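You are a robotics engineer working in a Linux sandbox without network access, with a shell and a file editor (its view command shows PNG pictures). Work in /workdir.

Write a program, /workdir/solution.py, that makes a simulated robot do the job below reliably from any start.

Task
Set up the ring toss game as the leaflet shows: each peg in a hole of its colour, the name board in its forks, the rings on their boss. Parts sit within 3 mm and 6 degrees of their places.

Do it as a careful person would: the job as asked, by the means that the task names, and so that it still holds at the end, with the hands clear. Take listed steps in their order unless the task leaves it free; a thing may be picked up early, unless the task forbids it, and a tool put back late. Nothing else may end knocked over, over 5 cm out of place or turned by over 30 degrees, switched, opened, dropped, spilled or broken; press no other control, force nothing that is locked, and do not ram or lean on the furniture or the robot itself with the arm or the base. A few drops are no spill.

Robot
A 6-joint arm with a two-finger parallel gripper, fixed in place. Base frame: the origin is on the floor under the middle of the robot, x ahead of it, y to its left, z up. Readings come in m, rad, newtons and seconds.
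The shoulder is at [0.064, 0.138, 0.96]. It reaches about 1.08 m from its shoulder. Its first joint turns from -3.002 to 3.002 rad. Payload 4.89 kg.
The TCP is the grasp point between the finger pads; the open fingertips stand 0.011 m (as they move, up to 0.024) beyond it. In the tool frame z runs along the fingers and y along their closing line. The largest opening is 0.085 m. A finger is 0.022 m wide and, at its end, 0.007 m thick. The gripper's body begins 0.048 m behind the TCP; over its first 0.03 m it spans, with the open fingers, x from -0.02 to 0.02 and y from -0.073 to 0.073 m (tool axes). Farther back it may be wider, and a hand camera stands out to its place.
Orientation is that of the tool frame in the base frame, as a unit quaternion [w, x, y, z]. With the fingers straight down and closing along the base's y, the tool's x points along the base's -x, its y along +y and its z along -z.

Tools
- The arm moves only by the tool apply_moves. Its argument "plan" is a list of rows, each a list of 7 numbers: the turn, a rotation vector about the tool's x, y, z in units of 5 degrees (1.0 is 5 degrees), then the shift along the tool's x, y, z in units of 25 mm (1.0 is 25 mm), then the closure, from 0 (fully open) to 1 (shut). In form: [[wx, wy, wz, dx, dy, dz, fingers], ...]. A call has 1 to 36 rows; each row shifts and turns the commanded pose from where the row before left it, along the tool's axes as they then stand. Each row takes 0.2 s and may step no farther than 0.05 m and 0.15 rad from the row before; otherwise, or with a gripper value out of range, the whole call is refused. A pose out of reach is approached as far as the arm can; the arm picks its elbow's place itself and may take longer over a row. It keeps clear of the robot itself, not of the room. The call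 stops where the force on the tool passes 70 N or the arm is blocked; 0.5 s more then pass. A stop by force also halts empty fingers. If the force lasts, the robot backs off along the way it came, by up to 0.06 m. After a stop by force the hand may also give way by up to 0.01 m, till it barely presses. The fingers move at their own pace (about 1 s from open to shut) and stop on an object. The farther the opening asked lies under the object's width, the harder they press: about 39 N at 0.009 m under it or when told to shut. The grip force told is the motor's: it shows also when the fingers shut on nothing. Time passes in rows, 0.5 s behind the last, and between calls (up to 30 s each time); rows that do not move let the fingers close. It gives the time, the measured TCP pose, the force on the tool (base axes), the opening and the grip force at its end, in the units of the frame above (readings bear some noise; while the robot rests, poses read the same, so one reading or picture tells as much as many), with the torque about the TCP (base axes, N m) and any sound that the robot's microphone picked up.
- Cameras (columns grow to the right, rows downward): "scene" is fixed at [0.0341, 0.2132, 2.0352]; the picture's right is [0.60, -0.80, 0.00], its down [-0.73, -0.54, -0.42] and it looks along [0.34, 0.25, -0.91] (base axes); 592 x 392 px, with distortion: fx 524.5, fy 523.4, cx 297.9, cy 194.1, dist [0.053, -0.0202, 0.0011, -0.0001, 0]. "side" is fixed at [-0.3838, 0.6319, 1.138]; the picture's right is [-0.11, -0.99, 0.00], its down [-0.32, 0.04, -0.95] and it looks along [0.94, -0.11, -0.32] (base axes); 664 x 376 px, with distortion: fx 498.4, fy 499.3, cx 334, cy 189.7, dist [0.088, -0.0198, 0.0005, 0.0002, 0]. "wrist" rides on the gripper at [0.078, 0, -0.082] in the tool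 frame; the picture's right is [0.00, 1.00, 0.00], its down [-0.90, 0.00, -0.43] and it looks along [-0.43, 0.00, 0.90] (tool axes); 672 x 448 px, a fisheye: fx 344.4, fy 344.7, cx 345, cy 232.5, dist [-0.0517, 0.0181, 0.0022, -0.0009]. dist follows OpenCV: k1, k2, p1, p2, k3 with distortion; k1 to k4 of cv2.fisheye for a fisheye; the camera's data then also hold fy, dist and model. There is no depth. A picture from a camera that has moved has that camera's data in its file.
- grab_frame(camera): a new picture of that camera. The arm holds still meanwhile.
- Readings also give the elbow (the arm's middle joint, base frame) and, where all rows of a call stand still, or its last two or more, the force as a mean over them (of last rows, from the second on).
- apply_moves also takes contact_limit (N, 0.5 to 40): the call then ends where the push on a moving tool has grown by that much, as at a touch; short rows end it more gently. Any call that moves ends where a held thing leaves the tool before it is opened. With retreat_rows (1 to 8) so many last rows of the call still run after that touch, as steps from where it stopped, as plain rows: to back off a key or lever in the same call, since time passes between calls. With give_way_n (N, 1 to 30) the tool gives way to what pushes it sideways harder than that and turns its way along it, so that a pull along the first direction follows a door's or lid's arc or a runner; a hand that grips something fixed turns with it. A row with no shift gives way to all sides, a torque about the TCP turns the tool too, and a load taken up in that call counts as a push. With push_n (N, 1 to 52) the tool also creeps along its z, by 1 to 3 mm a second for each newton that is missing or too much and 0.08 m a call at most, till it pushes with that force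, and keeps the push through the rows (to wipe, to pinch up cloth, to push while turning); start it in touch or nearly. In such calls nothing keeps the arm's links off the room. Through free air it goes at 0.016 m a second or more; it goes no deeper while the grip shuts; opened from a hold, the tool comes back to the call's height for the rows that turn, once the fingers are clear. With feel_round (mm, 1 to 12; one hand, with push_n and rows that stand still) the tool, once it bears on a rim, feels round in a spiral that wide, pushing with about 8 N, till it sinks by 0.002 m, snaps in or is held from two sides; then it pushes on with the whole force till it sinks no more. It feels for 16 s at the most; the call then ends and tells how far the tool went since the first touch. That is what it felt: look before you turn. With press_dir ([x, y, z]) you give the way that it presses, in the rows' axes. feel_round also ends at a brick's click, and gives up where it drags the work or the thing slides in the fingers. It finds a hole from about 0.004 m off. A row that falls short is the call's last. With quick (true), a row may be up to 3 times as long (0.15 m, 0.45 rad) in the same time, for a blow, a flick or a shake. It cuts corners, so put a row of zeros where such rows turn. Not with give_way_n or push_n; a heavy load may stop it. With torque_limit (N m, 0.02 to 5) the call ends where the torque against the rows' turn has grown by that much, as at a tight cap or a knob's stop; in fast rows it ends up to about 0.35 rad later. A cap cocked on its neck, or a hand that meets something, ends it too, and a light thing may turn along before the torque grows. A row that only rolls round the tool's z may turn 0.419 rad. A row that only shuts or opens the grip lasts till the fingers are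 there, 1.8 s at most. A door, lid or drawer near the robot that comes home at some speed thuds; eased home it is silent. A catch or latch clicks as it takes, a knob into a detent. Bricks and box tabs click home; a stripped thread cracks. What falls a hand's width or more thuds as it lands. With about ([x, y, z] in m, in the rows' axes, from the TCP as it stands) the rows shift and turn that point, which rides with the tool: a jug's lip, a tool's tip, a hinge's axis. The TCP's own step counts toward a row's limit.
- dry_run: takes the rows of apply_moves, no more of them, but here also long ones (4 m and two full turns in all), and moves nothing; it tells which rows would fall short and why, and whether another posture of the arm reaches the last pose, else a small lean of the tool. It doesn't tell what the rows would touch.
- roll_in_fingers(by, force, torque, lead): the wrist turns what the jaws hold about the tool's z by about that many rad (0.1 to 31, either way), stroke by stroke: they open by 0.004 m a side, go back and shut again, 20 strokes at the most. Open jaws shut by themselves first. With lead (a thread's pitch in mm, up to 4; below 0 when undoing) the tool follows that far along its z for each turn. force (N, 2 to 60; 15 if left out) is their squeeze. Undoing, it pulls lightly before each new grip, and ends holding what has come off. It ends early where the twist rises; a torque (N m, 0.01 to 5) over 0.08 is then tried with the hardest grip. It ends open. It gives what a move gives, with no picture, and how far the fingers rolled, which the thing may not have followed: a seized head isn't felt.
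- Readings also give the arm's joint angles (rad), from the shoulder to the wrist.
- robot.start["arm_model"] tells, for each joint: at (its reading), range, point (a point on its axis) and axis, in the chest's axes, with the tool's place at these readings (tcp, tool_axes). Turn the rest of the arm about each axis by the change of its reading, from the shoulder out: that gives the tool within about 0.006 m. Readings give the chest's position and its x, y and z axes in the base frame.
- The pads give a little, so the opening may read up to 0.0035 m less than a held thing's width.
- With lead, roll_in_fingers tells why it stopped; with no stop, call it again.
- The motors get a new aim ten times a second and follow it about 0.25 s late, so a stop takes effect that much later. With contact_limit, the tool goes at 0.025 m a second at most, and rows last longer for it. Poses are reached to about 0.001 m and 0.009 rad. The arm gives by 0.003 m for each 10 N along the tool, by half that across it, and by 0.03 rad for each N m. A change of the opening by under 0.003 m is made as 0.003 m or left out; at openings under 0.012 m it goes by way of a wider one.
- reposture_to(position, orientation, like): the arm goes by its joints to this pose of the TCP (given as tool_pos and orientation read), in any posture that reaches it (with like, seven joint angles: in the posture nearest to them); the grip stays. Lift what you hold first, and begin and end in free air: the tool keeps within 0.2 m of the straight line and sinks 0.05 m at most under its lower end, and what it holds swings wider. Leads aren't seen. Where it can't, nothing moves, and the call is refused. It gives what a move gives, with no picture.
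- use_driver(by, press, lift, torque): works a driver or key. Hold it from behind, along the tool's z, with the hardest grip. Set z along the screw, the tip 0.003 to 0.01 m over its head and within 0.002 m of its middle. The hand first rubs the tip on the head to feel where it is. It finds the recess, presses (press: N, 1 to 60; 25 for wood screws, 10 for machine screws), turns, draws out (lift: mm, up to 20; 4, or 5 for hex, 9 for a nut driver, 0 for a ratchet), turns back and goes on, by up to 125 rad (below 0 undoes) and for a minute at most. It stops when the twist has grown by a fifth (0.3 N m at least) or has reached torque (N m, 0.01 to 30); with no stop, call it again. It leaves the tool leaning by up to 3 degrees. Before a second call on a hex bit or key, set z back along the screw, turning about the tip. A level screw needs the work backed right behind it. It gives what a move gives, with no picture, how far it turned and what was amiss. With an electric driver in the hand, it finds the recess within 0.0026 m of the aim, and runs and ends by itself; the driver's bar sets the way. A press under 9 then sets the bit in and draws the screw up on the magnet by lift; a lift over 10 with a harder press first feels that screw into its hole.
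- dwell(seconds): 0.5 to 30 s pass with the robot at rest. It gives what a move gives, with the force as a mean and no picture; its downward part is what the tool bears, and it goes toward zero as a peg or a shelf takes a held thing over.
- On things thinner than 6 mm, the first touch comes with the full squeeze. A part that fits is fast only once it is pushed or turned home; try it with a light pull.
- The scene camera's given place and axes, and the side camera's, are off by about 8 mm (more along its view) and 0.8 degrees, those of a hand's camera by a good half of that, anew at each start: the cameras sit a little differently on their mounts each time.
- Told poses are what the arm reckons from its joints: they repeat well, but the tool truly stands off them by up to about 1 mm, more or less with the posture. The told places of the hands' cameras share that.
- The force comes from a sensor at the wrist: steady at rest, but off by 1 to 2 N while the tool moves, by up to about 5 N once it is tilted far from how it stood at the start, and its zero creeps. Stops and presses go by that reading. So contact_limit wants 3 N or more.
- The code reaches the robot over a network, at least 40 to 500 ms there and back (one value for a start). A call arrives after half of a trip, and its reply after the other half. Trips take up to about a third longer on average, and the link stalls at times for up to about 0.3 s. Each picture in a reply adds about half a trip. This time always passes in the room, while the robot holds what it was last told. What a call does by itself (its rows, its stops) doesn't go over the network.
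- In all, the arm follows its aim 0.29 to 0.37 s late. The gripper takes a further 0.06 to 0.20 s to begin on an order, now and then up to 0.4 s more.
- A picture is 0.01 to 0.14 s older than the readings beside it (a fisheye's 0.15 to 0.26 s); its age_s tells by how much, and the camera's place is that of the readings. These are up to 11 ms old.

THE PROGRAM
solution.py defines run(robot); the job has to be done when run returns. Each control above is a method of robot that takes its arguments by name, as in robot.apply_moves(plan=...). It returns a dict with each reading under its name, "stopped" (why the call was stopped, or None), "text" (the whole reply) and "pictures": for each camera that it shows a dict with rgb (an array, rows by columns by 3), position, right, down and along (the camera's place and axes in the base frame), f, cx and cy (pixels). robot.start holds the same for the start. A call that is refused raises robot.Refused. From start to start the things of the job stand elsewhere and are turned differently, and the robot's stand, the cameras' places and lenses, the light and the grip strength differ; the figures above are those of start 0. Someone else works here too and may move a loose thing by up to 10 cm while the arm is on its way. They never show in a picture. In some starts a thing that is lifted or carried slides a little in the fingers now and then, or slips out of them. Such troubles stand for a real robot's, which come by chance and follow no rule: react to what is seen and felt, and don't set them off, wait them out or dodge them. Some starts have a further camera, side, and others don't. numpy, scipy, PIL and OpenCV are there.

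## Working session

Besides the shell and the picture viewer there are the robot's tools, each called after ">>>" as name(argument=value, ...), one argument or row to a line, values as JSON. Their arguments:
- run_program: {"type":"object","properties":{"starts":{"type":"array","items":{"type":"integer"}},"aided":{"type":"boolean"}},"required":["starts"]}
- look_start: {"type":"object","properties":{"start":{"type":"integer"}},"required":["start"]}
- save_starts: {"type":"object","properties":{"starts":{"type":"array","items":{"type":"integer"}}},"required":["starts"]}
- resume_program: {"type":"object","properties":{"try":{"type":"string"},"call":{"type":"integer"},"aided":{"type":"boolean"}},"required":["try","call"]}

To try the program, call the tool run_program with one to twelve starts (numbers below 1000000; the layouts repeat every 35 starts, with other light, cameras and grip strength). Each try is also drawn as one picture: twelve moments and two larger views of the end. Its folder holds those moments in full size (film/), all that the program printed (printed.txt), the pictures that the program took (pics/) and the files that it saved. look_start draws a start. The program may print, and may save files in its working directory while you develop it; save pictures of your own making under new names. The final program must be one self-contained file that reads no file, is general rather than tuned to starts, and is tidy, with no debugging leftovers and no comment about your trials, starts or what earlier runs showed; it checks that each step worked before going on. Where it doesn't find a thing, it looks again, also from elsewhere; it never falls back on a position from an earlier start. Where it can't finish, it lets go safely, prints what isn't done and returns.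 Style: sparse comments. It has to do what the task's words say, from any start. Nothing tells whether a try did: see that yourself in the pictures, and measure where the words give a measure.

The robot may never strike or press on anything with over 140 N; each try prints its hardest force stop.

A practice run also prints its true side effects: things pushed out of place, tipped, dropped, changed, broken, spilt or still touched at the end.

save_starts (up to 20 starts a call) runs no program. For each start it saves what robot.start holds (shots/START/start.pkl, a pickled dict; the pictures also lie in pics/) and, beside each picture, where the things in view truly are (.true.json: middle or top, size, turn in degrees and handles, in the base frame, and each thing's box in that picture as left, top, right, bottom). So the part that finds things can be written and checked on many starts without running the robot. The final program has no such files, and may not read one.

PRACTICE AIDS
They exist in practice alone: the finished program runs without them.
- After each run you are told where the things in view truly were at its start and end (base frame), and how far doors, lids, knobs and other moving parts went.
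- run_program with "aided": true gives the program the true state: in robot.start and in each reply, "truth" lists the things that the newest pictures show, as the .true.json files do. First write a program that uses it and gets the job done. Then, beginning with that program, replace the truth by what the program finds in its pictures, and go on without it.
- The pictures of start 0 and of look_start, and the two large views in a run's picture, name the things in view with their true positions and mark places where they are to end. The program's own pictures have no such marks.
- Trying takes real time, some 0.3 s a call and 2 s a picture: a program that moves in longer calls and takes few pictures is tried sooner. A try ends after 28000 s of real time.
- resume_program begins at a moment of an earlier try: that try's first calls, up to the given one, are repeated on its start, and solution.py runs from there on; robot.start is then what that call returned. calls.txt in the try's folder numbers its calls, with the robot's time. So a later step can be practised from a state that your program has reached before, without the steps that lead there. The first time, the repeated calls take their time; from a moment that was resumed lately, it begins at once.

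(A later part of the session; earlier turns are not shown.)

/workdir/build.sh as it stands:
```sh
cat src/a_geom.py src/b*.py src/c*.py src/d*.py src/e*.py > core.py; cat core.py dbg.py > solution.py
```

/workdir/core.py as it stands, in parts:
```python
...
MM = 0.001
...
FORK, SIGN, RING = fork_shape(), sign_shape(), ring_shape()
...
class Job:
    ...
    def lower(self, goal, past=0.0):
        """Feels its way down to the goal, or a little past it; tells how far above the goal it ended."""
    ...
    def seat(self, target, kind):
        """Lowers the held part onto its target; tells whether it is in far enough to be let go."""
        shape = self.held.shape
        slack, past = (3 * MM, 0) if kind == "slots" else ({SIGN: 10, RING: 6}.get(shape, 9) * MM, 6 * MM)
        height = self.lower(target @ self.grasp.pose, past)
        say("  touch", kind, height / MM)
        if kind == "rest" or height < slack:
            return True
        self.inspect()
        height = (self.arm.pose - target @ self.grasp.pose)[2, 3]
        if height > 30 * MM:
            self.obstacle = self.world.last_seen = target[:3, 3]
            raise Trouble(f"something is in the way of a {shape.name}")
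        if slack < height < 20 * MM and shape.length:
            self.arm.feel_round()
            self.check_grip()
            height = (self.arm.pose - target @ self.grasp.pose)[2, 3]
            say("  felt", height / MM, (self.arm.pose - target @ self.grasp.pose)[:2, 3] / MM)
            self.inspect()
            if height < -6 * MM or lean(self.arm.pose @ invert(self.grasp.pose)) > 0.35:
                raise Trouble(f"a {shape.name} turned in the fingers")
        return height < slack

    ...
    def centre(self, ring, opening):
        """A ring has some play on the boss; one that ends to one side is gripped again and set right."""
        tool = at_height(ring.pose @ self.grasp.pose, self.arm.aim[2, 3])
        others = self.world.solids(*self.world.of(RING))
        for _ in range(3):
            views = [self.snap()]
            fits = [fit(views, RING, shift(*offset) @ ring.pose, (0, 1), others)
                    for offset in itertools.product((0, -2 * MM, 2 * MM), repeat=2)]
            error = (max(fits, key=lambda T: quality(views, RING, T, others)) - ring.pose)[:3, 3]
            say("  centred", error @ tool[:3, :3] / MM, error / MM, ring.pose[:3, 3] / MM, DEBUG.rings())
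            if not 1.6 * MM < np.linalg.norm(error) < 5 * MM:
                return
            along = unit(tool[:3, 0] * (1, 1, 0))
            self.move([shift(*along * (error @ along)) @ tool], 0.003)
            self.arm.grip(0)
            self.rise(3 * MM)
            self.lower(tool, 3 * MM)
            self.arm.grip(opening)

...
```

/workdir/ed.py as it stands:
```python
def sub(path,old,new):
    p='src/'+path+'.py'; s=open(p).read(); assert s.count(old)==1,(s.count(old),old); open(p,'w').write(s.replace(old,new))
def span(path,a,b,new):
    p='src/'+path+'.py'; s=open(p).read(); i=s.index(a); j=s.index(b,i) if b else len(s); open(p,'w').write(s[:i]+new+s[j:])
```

View /workdir/v/a.png

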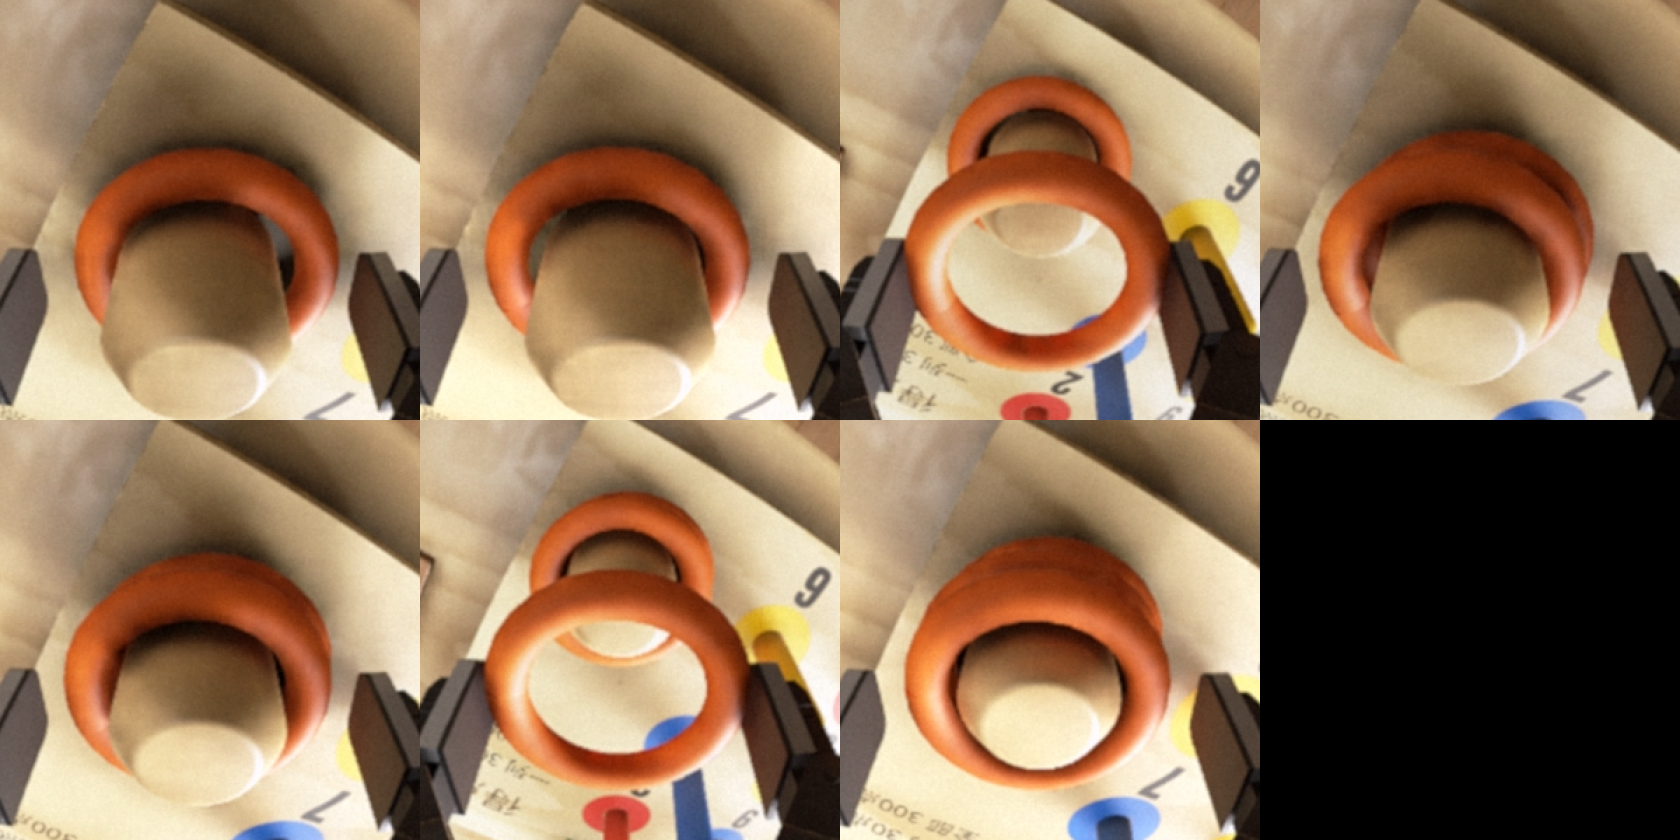

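```bash
cd /workdir && python - <<'E'
from ed import *
sub('e_job','''        slack, past = (3 * MM, 0) if kind == "slots" else ({SIGN: 10, RING: 6}.get(shape, 9) * MM, 6 * MM)
        height = self.lower(target @ self.grasp.pose, past)
''','''        slack = 3 * MM if kind == "slots" else {SIGN: 10, RING: 6}.get(shape, 9) * MM
        height = self.lower(target @ self.grasp.pose, 0 if kind == "slots" or shape is RING else 6 * MM)
''')
sub('e_job','''            self.lower(tool, 3 * MM)
''','''            self.lower(tool)
''')
E
sh build.sh; grep -n "def rings" -A6 dbg.py; sed -n 378,392p runs/043_start1065/calls.txt; cat o1.txt o2.txt | wc -l
```

```text
19:    def rings():
20-        t=[np.array(x['centre'])*1000 for x in DEBUG.log[-1]['truth'] or [] if 'orange' in x['name'] and x['centre'][2]>0.745]
21-        return max(t,key=lambda c:c[2]) if t else ''
22-    @staticmethod
23-    def end():
24-        pickle.dump(DEBUG.log,open('log.pkl','wb'))
25-        print('real %.0fs cpu %.0fs pics %d'%(time.time()-DEBUG.t0,time.process_time(),len(DEBUG.log)))
378 942.2 s apply_moves
379 942.3 s grab_frame
380 947.0 s apply_moves
381 947.2 s grab_frame
382 952.0 s apply_moves
383 952.2 s grab_frame
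384 958.8 s apply_moves
385 958.9 s grab_frame
386 963.8 s apply_moves
387 963.9 s grab_frame
388 971.1 s apply_moves
389 972.6 s apply_moves
390 972.8 s grab_frame
391 974.2 s apply_moves
392 980.3 s apply_moves
7
```

>>> resume_program(
  try="043_start1065",
  call=404,
  aided=true,
)

```text
start 1065: the program ran to its end; ended at 12561 s after 3945 calls; force stops 0; side effects: none; picture: runs/044_start1065/film.png
truly, at the start (base frame, m): ring toss board middle [0.256, 0.54, 0.754], turned -44.0 degrees; yellow peg middle [0.148, 0.75, 0.768], turned -45.0 degrees; blue peg middle [0.184, 0.785, 0.775], turned -45.0 degrees; red peg middle [0.143, 0.666, 0.746], turned -123.0 degrees; red peg middle [0.025, 0.855, 0.728], turned -123.0 degrees; yellow peg middle [0.113, 0.785, 0.768], turned -45.0 degrees; blue peg middle [0.148, 0.82, 0.775], turned -45.0 degrees; blue peg middle [0.113, 0.856, 0.775], turned -45.0 degrees; red peg middle [0.015, 0.717, 0.728], turned -52.0 degrees; yellow peg middle [0.078, 0.82, 0.768], turned -45.0 degrees; green fork post middle [0.542, 0.428, 0.765], turned -42.0 degrees; green fork post middle [0.58, 0.34, 0.766], turned -45.0 degrees; name board middle [0.597, 0.428, 0.758], turned -45.0 degrees; orange ring middle [0.434, 0.382, 0.734], turned -45.0 degrees; orange ring middle [0.493, 0.323, 0.734], turned -45.0 degrees; orange ring middle [0.551, 0.265, 0.734], turned -45.0 degrees
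truly, at the end (base frame, m): ring toss board middle [0.257, 0.54, 0.754], turned -44.0 degrees; yellow peg middle [0.225, 0.558, 0.77], turned -67.0 degrees; blue peg middle [0.279, 0.505, 0.777], turned -83.0 degrees; red peg middle [0.171, 0.61, 0.762], turned -134.0 degrees; red peg middle [0.328, 0.557, 0.762], turned 152.0 degrees; yellow peg middle [0.229, 0.454, 0.77], turned -60.0 degrees; blue peg middle [0.121, 0.559, 0.777], turned -48.0 degrees; blue peg middle [0.275, 0.61, 0.777], turned -72.0 degrees; red peg middle [0.175, 0.506, 0.762], turned -164.0 degrees; yellow peg middle [0.221, 0.662, 0.77], turned -73.0 degrees; green fork post middle [0.252, 0.701, 0.767], turned -44.0 degrees; green fork post middle [0.367, 0.59, 0.767], turned -44.0 degrees; name board middle [0.309, 0.646, 0.798], turned -44.0 degrees; orange ring middle [0.285, 0.4, 0.762], turned -28.0 degrees; orange ring middle [0.285, 0.403, 0.75], turned -33.0 degrees; orange ring middle [0.287, 0.401, 0.774], turned -82.0 degrees
A yellow peg is nowhere to be seen.
A yellow peg is nowhere to be seen.
Not done: yellow peg.
real 11562s cpu 919s pics 1818
```

```bash
cd /workdir; pgrep -af t87; cat o1.txt o2.txt | wc -l; cat o1.txt o2.txt | grep -v "\[2, 1, 3, 3, 3, 3\].*'rack', 'tray'"; ls -la runs/044_start1065 | head -12; grep -v '^ *$' runs/044_start1065/trace.txt | cut -c1-170 | awk '{k=$0; sub(/^ *[0-9.]+ */,"",k); if(k!=p) print; p=k}' | head -70
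```

```text
72
1055 (1, 1, 1) cal 0.36 [2, 1, 0, 0, 3, 3] ['leaflet', 'tray'] 16s
total 881568
drwxr-xr-x   4 agent agent      4096 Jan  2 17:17 .
drwxr-xr-x 168 agent agent      4096 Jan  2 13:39 ..
-rw-r--r--   1 agent agent    110445 Jan  1  1970 calls.txt
drwxr-xr-x   2 agent agent      4096 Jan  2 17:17 film
-rw-r--r--   1 agent agent   1743475 Jan  1  1970 film.png
-rw-r--r--   1 agent agent 900601887 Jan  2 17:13 log.pkl
drwxr-xr-x   2 agent agent    135168 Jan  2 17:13 pics
-rw-r--r--   1 agent agent       125 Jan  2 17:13 printed.txt
-rw-r--r--   1 agent agent     91971 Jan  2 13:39 solution.py
-rw-r--r--   1 agent agent      9546 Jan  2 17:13 trace.txt
1041 #8 calibration 6 0.48 [1.29 0.18 -3.5] [257.4 540.6 720.0]
1099 #16 survey [1 0 1 0 1 2] [tray rack]
1127 #20 search [1 1 3 2 3 2]
1161 #24 search [2 1 3 2 3 2]
1188 #28 search [2 1 3 3 3 2]
1211 #32 search [2 1 3 1 3 2]
1235 #36 search [2 1 3 1 3 3]
1268 #40 search [2 1 3 0 3 3]
1292 #44 search [2 1 3 0 3 3]
1316 #48 search [2 1 3 0 3 3]
1336 #52 search [2 1 3 0 3 3]
1368 #56 search [2 1 3 0 3 3]
1385 #60 search [2 1 3 0 3 3]
1411 #64 search [2 1 3 0 3 3]
1435 #68 search [2 1 3 0 3 3]
1487 #75 search [2 1 3 1 3 3]
1513 #79 search [2 1 3 2 3 3]
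1538 #83 search [2 1 3 2 3 3]
1563 #87 search [2 1 3 2 3 3]
1585 #91 search [2 1 3 2 3 3]
1619 #95 search [2 1 3 2 3 3]
1643 #99 search [2 1 3 0 3 3]
1667 #103 search [2 1 3 0 3 2]
1688 #107 search [2 1 3 0 3 2]
1712 #111 search [2 1 3 0 3 3]
1733 #115 search [2 1 3 0 3 3]
1759 #119 search [2 1 3 0 3 3]
1776 #123 search [2 1 3 0 3 3]
1776 #123 >> A yellow peg is nowhere to be seen.
1811 #129 take ring 69.0 85.0 0.00 0.00 0.30 0.47
1817 #130   confirm 112 0.76
1826 #131   confirm 185 0.86
1830 #131   load 0.58
1832 #132 put place 0.07 0.48
1843 #133   touch place -0.00
1844 #134   centred [0.61 -0.29 0.00] [-0.05 -0.68 0.00] [286.0 400.4 744.0] [285.0 400.0 750.0]
1867 #138 take ring 69.0 85.0 0.00 0.00 0.30 0.47
1874 #139   confirm 115 0.74
1882 #140   confirm 186 0.86
1886 #140   load 0.38
1888 #141 put place 0.00 0.41
1899 #142   touch place 0.10
1900 #143   centred [1.04 0.10 0.00] [-0.60 -0.86 0.00] [286.3 400.8 756.0] [285.0 400.0 762.0]
1921 #147 take ring 69.0 85.0 5.5 5.5 0.30 0.35
1928 #148   confirm 114 0.65
1936 #149   confirm 184 0.64
1941 #149   load -0.36
1943 #150 put place 0.03 0.33
1954 #151   touch place 3.5
1955 #152   centred [-0.75 -0.48 0.00] [0.79 0.42 0.00] [286.0 400.8 768.0] [287.0 401.0 774.0]
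2022 #163 search [2 1 3 3 3 3]
2066 #170 search [2 1 3 3 3 3]
2110 #177 search [2 1 3 3 3 3]
2155 #184 search [2 1 3 3 3 3]
2199 #191 search [2 1 3 3 3 3]
2243 #198 search [2 1 3 3 3 3]
2288 #205 search [2 1 3 3 3 3]
2331 #212 search [2 1 3 3 3 3]
2375 #219 search [2 1 3 3 3 3]
2419 #226 search [2 1 3 3 3 3]
2464 #233 search [2 1 3 3 3 3]
2514 #241 search [2 1 3 3 3 3]
2559 #248 search [2 1 3 3 3 3]
2604 #255 search [2 1 3 3 3 3]
2647 #262 search [2 1 3 3 3 3]
2691 #269 search [2 1 3 3 3 3]
2736 #276 search [2 1 3 3 3 3]
2780 #283 search [2 1 3 3 3 3]
2825 #290 search [2 1 3 3 3 3]
2869 #297 search [2 1 3 3 3 3]
```

```bash
cd /workdir && ls && wc -l src/*.py && cat final.sh build.sh && ls runs | tail -30 && df -h . | tail -1
```

```text
ba0.py
base.py
build.sh
c1.pkl
c2.pkl
cal.pkl
cam.py
core.py
d0.txt
d1.txt
dbg.py
drop.py
drop2.py
dry.py
ds.py
e1.py
e10.py
e11.py
e12.py
e13.py
e14.py
e15.py
e16.py
e17.py
e18.py
e19.py
e2.py
e20.py
e21.py
e22.py
e23.py
e3.py
e4.py
e5.py
e6.py
e7.py
e8.py
e9.py
ed.py
end28.txt
end42.txt
end43.txt
f0.pkl
f1.pkl
final.py
final.sh
flip0.pkl
flip1.pkl
flips.py
flipt.py
g0.pkl
g1.pkl
good_042.py
hard1.pkl
hard2.pkl
held.pkl
m0.npy
m1.py
m2.py
mc.py
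mc2.py
measure.py
mont.py
o1.txt
o2.txt
o68.txt
old
pics
pm.py
probe.py
r67.pkl
replay.py
rp.py
runs
s1.pkl
s1046.pkl
s2.pkl
s3.pkl
shots
solution.py
src
src_v14
src_v23
src_v24
src_v26
start0
t1.py
t10.py
t11.py
t2.py
t20.py
t21.py
t22.py
t23.py
t24.py
t25.py
t26.py
t27.py
t28.py
t29.py
t3.py
t30.py
t31.py
t32.py
t33.py
t34.py
t35.py
t36.py
t37.py
t38.py
t39.py
t4.py
t40.py
t41.py
t42.py
t43.py
t44.py
t45.py
t46.py
t47.py
t48.py
t49.py
t5.py
t50.py
t51.py
t52.py
t53.py
t54.py
t55.py
t56.py
t57.py
t58.py
t59.py
t6.py
t60.py
t61.py
t62.py
t63.py
t64.py
t65.py
t66.py
t67.py
t68.py
t69.py
t7.py
t70.py
t71.py
t72.py
t73.py
t74.py
t75.py
t76.py
t77.py
t78.py
t79.py
t8.py
t80.py
t81.py
t82.py
t83.py
t84.py
t85.py
t86.py
t87.py
t88.py
t9.py
tr.py
unused.py
v
viz.py
w1014.pkl
w34.pkl
  159 src/a_geom.py
  144 src/b1_model.py
  130 src/b2_view.py
  170 src/b3_fit.py
  279 src/b4_find.py
  203 src/b5_world.py
  156 src/c_arm.py
  263 src/d_plan.py
  390 src/e_job.py
 1894 total
sh build.sh; grep -v '^ *say(\|^ *DEBUG\.' core.py > final.py; cp final.py solution.py
cat src/a_geom.py src/b*.py src/c*.py src/d*.py src/e*.py > core.py; cat core.py dbg.py > solution.py
038_start1045
038_start1046
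039_start1046
040_start1028
041_start1028
042_start1047
042_start1048
042_start1050
042_start1051
042_start1052
042_start1053
042_start1054
042_start1055
042_start1056
042_start1057
042_start1080
042_start1081
043_start1058
043_start1059
043_start1060
043_start1061
043_start1062
043_start1063
043_start1064
043_start1065
043_start1066
043_start1067
043_start1068
043_start1075
044_start1065
/dev/vda        252G   15G   67G  19% /
```

```bash
cd /workdir && cat src/a_geom.py src/b1_model.py src/b2_view.py
```

```text
"""Sets up the ring toss game in the leaflet's order: forks, name board, pegs, rings."""
import collections
import copy
import functools
import itertools

import cv2
import numpy as np
from scipy.ndimage import maximum_filter1d
from scipy.spatial.transform import Rotation

MM = 0.001
UP = np.array([0.0, 0.0, 1.0])


# ---------------------------------------------------------------- geometry

def shift(x=0.0, y=0.0, z=0.0):
    T = np.eye(4)
    T[:3, 3] = x, y, z
    return T


def turn(x=0.0, y=0.0, z=0.0):
    T = np.eye(4)
    T[:3, :3] = cv2.Rodrigues(np.array([x, y, z], float))[0]
    return T


def frame(origin, axes):
    T = shift(*origin)
    u, _, vt = np.linalg.svd(axes)
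    T[:3, :3] = u @ vt
    return T


def invert(T):
    out = np.eye(4)
    out[:3, :3] = T[:3, :3].T
    out[:3, 3] = -T[:3, 3] @ T[:3, :3]
    return out


def carry(T, points):
    return np.asarray(points, float) @ T[:3, :3].T + T[:3, 3]


def rotvec(R):
    return Rotation.from_matrix(R[:3, :3]).as_rotvec()


def heading(T):
    return np.arctan2(T[1, 0], T[0, 0])


def lean(T):
    return np.arccos(np.clip(T[2, 2], -1, 1))


def distance(A, B):
    return np.linalg.norm(A[:3, 3] - B[:3, 3])


def at_height(T, z):
    return shift(z=z - T[2, 3]) @ T


def lift(T, dz):
    return shift(z=dz) @ T


def hand_down(point, yaw):
    """Tool pose with the fingers straight down and the camera's side facing yaw."""
    return shift(*point) @ turn(z=yaw) @ turn(x=np.pi)


def unit(v):
    return v / (np.linalg.norm(v, axis=-1, keepdims=True) + 1e-12)


def wrap(angle, period=2 * np.pi):
    return (angle + period / 2) % period - period / 2


def between(A, B, step, angle):
    """Evenly spaced poses from just after A up to B."""
    spin = rotvec(invert(A) @ B)
    count = int(max(distance(A, B) / step, np.linalg.norm(spin) / angle)) + 1
    return [shift(*(B - A)[:3, 3] * t) @ A @ turn(*spin * t) for t in np.arange(1, count + 1) / count]


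class Solid:
    """A box, or an upright cylinder inside that box, between two corners given in mm."""

    def __init__(self, low, high, round_=False, colour=None):
        self.round, self.colour = round_, colour
        self.half = (np.array(high) - low) * MM / 2
        self.radius = np.linalg.norm(self.half)
        self.centre = shift(*(np.array(high) + low) * MM / 2)

    def at(self, T):
        moved = copy.copy(self)
        moved.centre = T @ self.centre
        return moved

    def local(self, points):
        return (points - self.centre[:3, 3]) @ self.centre[:3, :3]

    def gap(self, points):
        q = np.abs(self.local(points))
        if self.round:
            q = np.stack([np.hypot(q[:, 0], q[:, 1]), q[:, 2]], 1) - self.half[1:]
        else:
            q = q - self.half

    def entry(self, origins, rays, margin=0.0):
        """How far each ray runs till it enters the solid."""
        o, d, half = self.local(origins), rays @ self.centre[:3, :3] + 1e-12, np.maximum(self.half + margin, 1e-4)
        a, b = (-half - o) / d, (half - o) / d
        enter, leave = np.minimum(a, b).max(-1), np.maximum(a, b).min(-1)
        if self.round:
            o, d = o[..., :2], d[..., :2]
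            middle = -(o * d).sum(-1) / (d * d).sum(-1)
            spare = half[0] ** 2 - ((o + middle[..., None] * d) ** 2).sum(-1)
            chord = np.sign(spare) * np.sqrt(np.abs(spare) / (d * d).sum(-1))
            enter, leave = np.maximum(enter, middle - chord), np.minimum(leave, middle + chord)
        return np.where((enter < leave) & (leave > 0), enter, np.inf)

    def corners(self):
        return carry(self.centre, self.half * list(itertools.product((-1, 1), repeat=3)))

    def surface(self, step):
        grid = np.meshgrid(*[np.linspace(-1, 1, int(np.ceil(2 * h / step)) + 1) for h in self.half])
        q = np.stack(grid, -1).reshape(-1, 3)
        q = q[np.abs(q).max(1) > 0.999]
        if self.round:
            q[:, :2] = unit(q[:, :2]) * np.abs(q[:, :2]).max(1, keepdims=True)
        return carry(self.centre, q * self.half)

    def border(self, inset):
        """Points round the top face, that far inside its edge."""
        t, one = np.linspace(-0.85, 0.85, 7), np.ones(7)
        sides = np.vstack([np.c_[t, one], np.c_[t, -one], np.c_[one, t], np.c_[-one, t]])
        xy = sides * self.half[:2] - np.fix(sides) * np.minimum(inset, self.half[:2])
        return carry(self.centre, np.c_[xy, np.full(len(xy), self.half[2])])


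def gaps(points, solids, far=0.04):
    """How near the points come to each solid, counted up to far."""
    low, high = points.min(0) - far, points.max(0) + far
    out = np.full(len(solids), far)
    for i, solid in enumerate(solids):
        middle, reach = solid.centre[:3, 3], np.abs(solid.centre[:3, :3]) @ solid.half
        if (middle + reach > low).all() and (middle - reach < high).all():
            out[i] = min(far, solid.gap(points).min())
    return out


# ---------------------------------------------------------------- the game's parts (mm)

TENON = 14 * MM
BOARD_TOP = 24 * MM
HOLES = [(("yellow", "blue", "red")[(col - row) % 3], -110 + 75 * col, 62 - 72 * row)
         for row in range(3) for col in range(3)]
BOSS = (118, -80)
SLOT_FLOOR = 50


def circle(radius, z=0.0, x=0.0, y=0.0, count=24):
    a = np.arange(count) * 2 * np.pi / count
    return np.c_[x + radius * np.cos(a), y + radius * np.sin(a), np.full(count, z)] * MM


def cylinder(radius, low, high, x=0, y=0, colour=None):
    return Solid((x - radius, y - radius, low), (x + radius, y + radius, high), True, colour)


def poses(points):
    return [shift(*np.array(point) * MM) for point in points]


class Shape:
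    """A kind of thing: solids for collisions, coloured convex pieces for its outline, and for a part
    points along its core, half its thickness and its places on the board."""

    def __init__(self, name, solids, pieces, core=(), girth=0.0, places=(), length=0.0):
        self.name, self.solids, self.pieces = name, solids, pieces
        self.colour = pieces[0][0]
        self.core, self.girth, self.length = np.array(core, float) * MM, girth * MM, length * MM
        self.places = poses(places)
        self.skin = np.vstack([s.surface(4 * MM if len(core) else 0.05) for s in solids])

    def at(self, T):
        return [s.at(T) for s in self.solids]


def peg_shape(colour, length):
    profile = ((7.2, 14.4), (7.8, 15.4), (7.8, length - 5.5), (6.2, length - 2.3), (4.2, length - 0.3))
    body = np.vstack([circle(*ring) for ring in profile])
    core = [(0, 0, z) for z in ((14 + length) / 2, *np.linspace(20, length - 7, 4))]
    return Shape(colour + " peg", [cylinder(8, 14, length, colour=colour), cylinder(5, 0, 14)], [(colour, body)],
                 core, 8, [(x, y, 10) for c, x, y in HOLES if c == colour], length)


def fork_shape():
    stem = Solid((-10, -11, 14), (10, 11, SLOT_FLOOR))
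    prongs = [Solid((-10, y, SLOT_FLOOR - 1), (10, y + 6.5, 75)) for y in (-11, 4.5)]
    return Shape("fork", [Solid((-10, -11, 14), (10, 11, 75), colour="green"), cylinder(5, 0, 14)],
                 [("green", s.corners()) for s in [stem, *prongs]],
                 [(0, 0, z) for z in (40, 21, 30, 50, 58)], 10, [(-115, 112, 10), (45, 112, 10)], 75)


def sign_shape():
    solids = [Solid((-100, -4, 12), (100, 4, 60)), Solid((-69, -4, 0), (69, 4, 13))]
    shape = Shape("name board", solids, [("white", solids[0].corners()[1::2])],
                  [(x, 0, 60) for x in (0, -90, -45, 45, 90)], 4, [(-35, 112, 48)])
    shape.face = solids[0]
    return shape


def sign_side(side):
    """One printed side of the name board."""
    shape = Shape(SIGN.name, SIGN.solids, [("white", s.corners()[s.corners()[:, 1] * side > 0]) for s in SIGN.solids],
                  [(x, 4 * side, z) for x in (0, -90, -45, 45, 90) for z in (20, 52)], 4)
    shape.face = Solid((-100, -24, 0), (100, 24, 4)).at(shift(z=36 * MM) @ turn(x=-side * np.pi / 2))
    return shape


def aspect(shape, T, eye):
    """What shows of a part: of the name board only what faces up is bright enough."""
    if shape is not SIGN or abs(T[2, 2]) > 0.7:
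        return shape
    return SIGN_SIDES[int(carry(invert(T), eye)[1] > 0)]


def ring_shape():
    def tube(angles):
        return np.vstack([circle(29.5 + 6 * np.cos(a), 6 + 6 * np.sin(a), count=40) for a in angles])

    shape = Shape("ring", [cylinder(35, 0, 12, colour="orange")], [("orange", tube(np.linspace(-1.2, 1.2, 7)))],
                  circle(29.5, 6, count=10) / MM, 6, [(*BOSS, z) for z in (24, 36, 48)])
    shape.skin = tube(np.arange(8) * np.pi / 4)
    return shape


def slab_shape(name, colour, slab, *others):
    return Shape(name, [slab, *others], [(colour, slab.corners())])


PEGS = {colour: peg_shape(colour, length) for colour, length in (("blue", 94), ("yellow", 79), ("red", 64))}
FORK, SIGN, RING = fork_shape(), sign_shape(), ring_shape()
SIGN_SIDES = [sign_side(-1), sign_side(1)]
STEPS = [FORK, SIGN, *PEGS.values(), RING]

BOARD = Shape("board",
              [Solid((-160, -135, 0), (160, 135, 24)), cylinder(21, 24, 60, *BOSS), cylinder(15, 60, 68, *BOSS),
               *[cylinder(21, 23, 24, x, y, colour) for colour, x, y in HOLES]],
              [(colour, circle(21, 24, x, y, 40)) for colour, x, y in HOLES])
RACK = slab_shape("rack", "brown", Solid((-80, -80, 0), (80, 80, 22)))
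RACK_HOLES = poses(itertools.product((-50, 0, 50), (-50, 0, 50), [8]))
TRAY = slab_shape("tray", "brown", Solid((-123, -113, 0), (123, 110, 8)),
                  *[cylinder(13, 8, 22, x) for x in (-50, 50)],
                  *[Solid((x - 9, y, 8), (x + 9, y + 7, 18)) for x in (-45, 45) for y in (63, 80)])
CLIPS = shift(0, 75 * MM, 8 * MM)
LEAFLET = slab_shape("leaflet", "white", Solid((-210, 0, -1), (210, 297, 0), colour="white").at(turn(x=np.pi / 3)),
                     Solid((-210, 0, 0), (210, 180, 1)))
BEHIND_BOARD = shift(y=183 * MM)
TABLE = Solid((-900, -500, -60), (900, 700, 0))


# ---------------------------------------------------------------- the hand (tool frame)

HEADROOM = 0.115
LENS = np.array([0.078, 0.0, -0.082])
PAD_MIDDLE = 5 * MM
HAND_BODY = [Solid((-20, -42, -90), (20, 42, -48)), cylinder(42, -190, -62), Solid((35, -22, -125), (104, 22, -66))]


def finger_reach(opening):
    """How far the fingertips stand beyond the TCP."""
    return np.sqrt(0.057 ** 2 - (opening / 2 - 0.005) ** 2) - 0.0325


def finger_solids(opening):
    """Tip, pad and the three links behind them, for both fingers."""
    h, tip = opening / 2 / MM, finger_reach(opening) / MM
    joint, knuckle = np.array([0, h + 25.7, tip - 51]), np.array([0, min(55.5 + 0.3 * h, 62.5), -63 - 0.57 * h])
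    link = joint - knuckle
    along = shift(*knuckle * MM) @ turn(x=np.arctan2(-link[1], link[2]))
    one = [Solid((-11, h, tip - 10), (11, h + 7.5, tip)), Solid((-11, h, tip - 38), (11, h + 11.5, tip - 10)),
           Solid((-18, h, -50), (18, h + 34, tip - 38)), Solid((-14, -12, 0), (14, 7, np.linalg.norm(link))).at(along),
           Solid((-14, 30, -95), (14, knuckle[1] + 7, knuckle[2]))]
    return [solid.at(turn(z=a)) for solid in one for a in (0, np.pi)]


@functools.cache
def hand_skin(opening):
    solids = finger_solids(opening) + HAND_BODY
    steps = [4, 4, 6, 6] + [10] * 6 + [12] * 3
    return np.vstack([solid.surface(step * MM) for solid, step in zip(solids, steps)])


# ---------------------------------------------------------------- pictures

def ramp(x, a, b):
    return np.clip((x - a) / (b - a), 0, 1)


# hues (degrees), least saturation across them, most saturation, least value, channel mix for edges
PAINTS = {"red": ((-20, 14), (0.42, 0.55), 2, 0.1, (1, -1, 0)),
          "orange": ((15, 36), (0.66, 0.56), 2, 0.5, (1, -0.3, -0.7)),
          "yellow": ((33, 64), (0.74, 0.38), 2, 0.25, (0.3, 0.7, -1)),
          "green": ((62, 180), (0.36, 0.25, 0.15, 0.15, 0.25), 2, 0.07, (-1, 1, 0)),
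          "blue": ((195, 255), (0.28, 0.28), 2, 0.08, (-1, 0, 1)),
          "white": ((-70, 310), (-1, -1), 0.25, 0.3, (-0.7, 0, 1)),
          "brown": ((12, 33), (0.2, 0.2), 0.72, 0.1, (0.5, -1, 0))}
VIVID = ("red", "orange", "yellow", "green", "blue")


class View:
    def __init__(self, picture, mount=None, hand=(), tint=1.0):
        self.rgb = np.asarray(picture["rgb"], np.float32) * np.float32((1, tint, 1))
        self.told = frame(picture["position"], np.c_[picture["right"], picture["down"], picture["along"]])
        self.focal = np.array([picture["f"], picture.get("fy", picture["f"])])
        self.middle = np.array([picture["cx"], picture["cy"]])
        self.k = np.r_[picture.get("dist", ()), np.zeros(5)]
        self.fisheye = picture.get("model") == "fisheye"
        self.hand = list(hand)
        self.maps = {}
        self.remount(np.eye(4) if mount is None else mount)

    def remount(self, mount):
        self.pose = self.told @ mount
        self.eye = self.pose[:3, 3]

    def seen_from(self, T):
        """The same picture with its camera given in the frame T, and nothing taken as hidden."""
        view = copy.copy(self)
        view.told, view.hand = invert(T) @ self.pose, []
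        view.remount(np.eye(4))
        return view

    def project(self, points):
        q, k = (points - self.eye) @ self.pose[:3, :3], self.k
        r = np.hypot(q[..., 0], q[..., 1]) + 1e-12
        if self.fisheye:
            t = np.minimum(np.arctan2(r, q[..., 2]), 1.5)
            s = t * t
            xy = q[..., :2] * (t * (1 + s * (k[0] + s * (k[1] + s * (k[2] + s * k[3])))) / r)[..., None]
        else:
            depth = np.maximum(q[..., 2], r / 1.2)
            x, y = q[..., 0] / depth, q[..., 1] / depth
            s = x * x + y * y
            g = 1 + s * (k[0] + s * (k[1] + s * k[4]))
            xy = np.stack([x * g + 2 * k[2] * x * y + k[3] * (s + 2 * x * x),
                           y * g + k[2] * (s + 2 * y * y) + 2 * k[3] * x * y], -1)
        return xy * self.focal + self.middle

    def rays(self, pixels):
        xy = (np.asarray(pixels, float) - self.middle) / self.focal
        if self.fisheye:
            xy = cv2.fisheye.undistortPoints(xy[:, None], np.eye(3), self.k[:4])
        else:
            xy = cv2.undistortPoints(xy[:, None], np.eye(3), self.k[:5])
        return unit(np.c_[xy[:, 0], np.ones(len(xy))]) @ self.pose[:3, :3].T

    def inside(self, pixels, border=4):
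        height, width = self.rgb.shape[:2]
        u, v = pixels[..., 0], pixels[..., 1]
        ok = (u > border) & (v > border) & (u < width - 1 - border) & (v < height - 1 - border)
        return ok & (np.linalg.norm((pixels - self.middle) / self.focal, axis=-1) < 0.93)

    def sees(self, points, others=(), colour=None):
        """Whether each point is in plain view, and not seen against something else of its colour."""
        ok = self.inside(self.project(points))
        depths = np.linalg.norm(points - self.eye, axis=1)
        rays = (points - self.eye) / depths[:, None]
        for solids, margin in ((self.hand, 1.5 * MM), (others, -0.5 * MM)):
            for solid in solids:
                middle = solid.centre[:3, 3] - self.eye
                near = ok & (middle @ middle - (rays @ middle) ** 2 < (solid.radius + 3 * MM) ** 2)
                if near.any():
                    alike = colour is not None and solid.colour == colour
                    entry = solid.entry(self.eye, rays[near], 1.5 * MM if alike else margin)
                    ok[near] = np.isinf(entry) if alike else entry > depths[near]
        return ok

    @staticmethod
    def sample(image, pixels):
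        flat = pixels.reshape(-1, 2).astype(np.float32)
        if not len(flat):
            return np.zeros(pixels.shape[:-1] + image.shape[2:])
        padded = np.vstack([flat, np.zeros((-len(flat) % 512, 2), np.float32)]).reshape(-1, 512, 2)
        out = cv2.remap(image, padded, None, cv2.INTER_LINEAR).reshape((-1,) + image.shape[2:])
        return out[:len(flat)].reshape(pixels.shape[:-1] + image.shape[2:])

    def map(self, kind, colour=None):
        if (kind, colour) not in self.maps:
            self.maps[kind, colour] = getattr(self, "make_" + kind)(colour).astype(np.float32)
        return self.maps[kind, colour]

    def make_hsv(self, _):
        return cv2.cvtColor(cv2.GaussianBlur(self.rgb, (0, 0), 0.7) / 255, cv2.COLOR_RGB2HSV)

    def make_paint(self, colour):
        """From 0 to 1, how surely each pixel has this colour."""
        hue, saturation, value = cv2.split(self.map("hsv"))
        (low, high), least, most, darkest, _ = PAINTS[colour]
        hue = (hue + 60) % 360 - 60
        palest = np.interp(hue, np.linspace(low, high, len(least)), least)
        vividness = np.minimum(saturation - palest, most - saturation)
        return (ramp(np.minimum(hue - low, high - hue), -2.5, 2.5) * ramp(vividness, -0.06, 0.06)
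                * ramp(value, 0.75 * darkest, 1.25 * darkest))

    def make_contrast(self, colour):
        return cv2.GaussianBlur(self.rgb @ np.array(PAINTS[colour][4], np.float32), (0, 0), 0.6)

    def make_patch(self, colour):
        """The pixels of this colour, with highlights, print and the forks' dark slots filled in."""
        mask = (self.map("paint", colour) > 0.5).astype(np.uint8)
        narrow, wide = (cv2.morphologyEx(mask, cv2.MORPH_CLOSE, np.ones((size, size)))
                        for size in ({"green": 15, "white": 9}.get(colour, 3), 9))
        return narrow | wide & (self.map("hsv")[..., 2] > 0.7)

    def make_depth(self, colour):
        """How many pixels deep each pixel lies in a patch of this colour."""
        return cv2.distanceTransform(self.map("patch", colour).astype(np.uint8), cv2.DIST_L2, 5)

    def make_painted(self, _):
        return cv2.dilate(np.max([self.map("paint", colour) for colour in VIVID], 0), np.ones((3, 3)))
```

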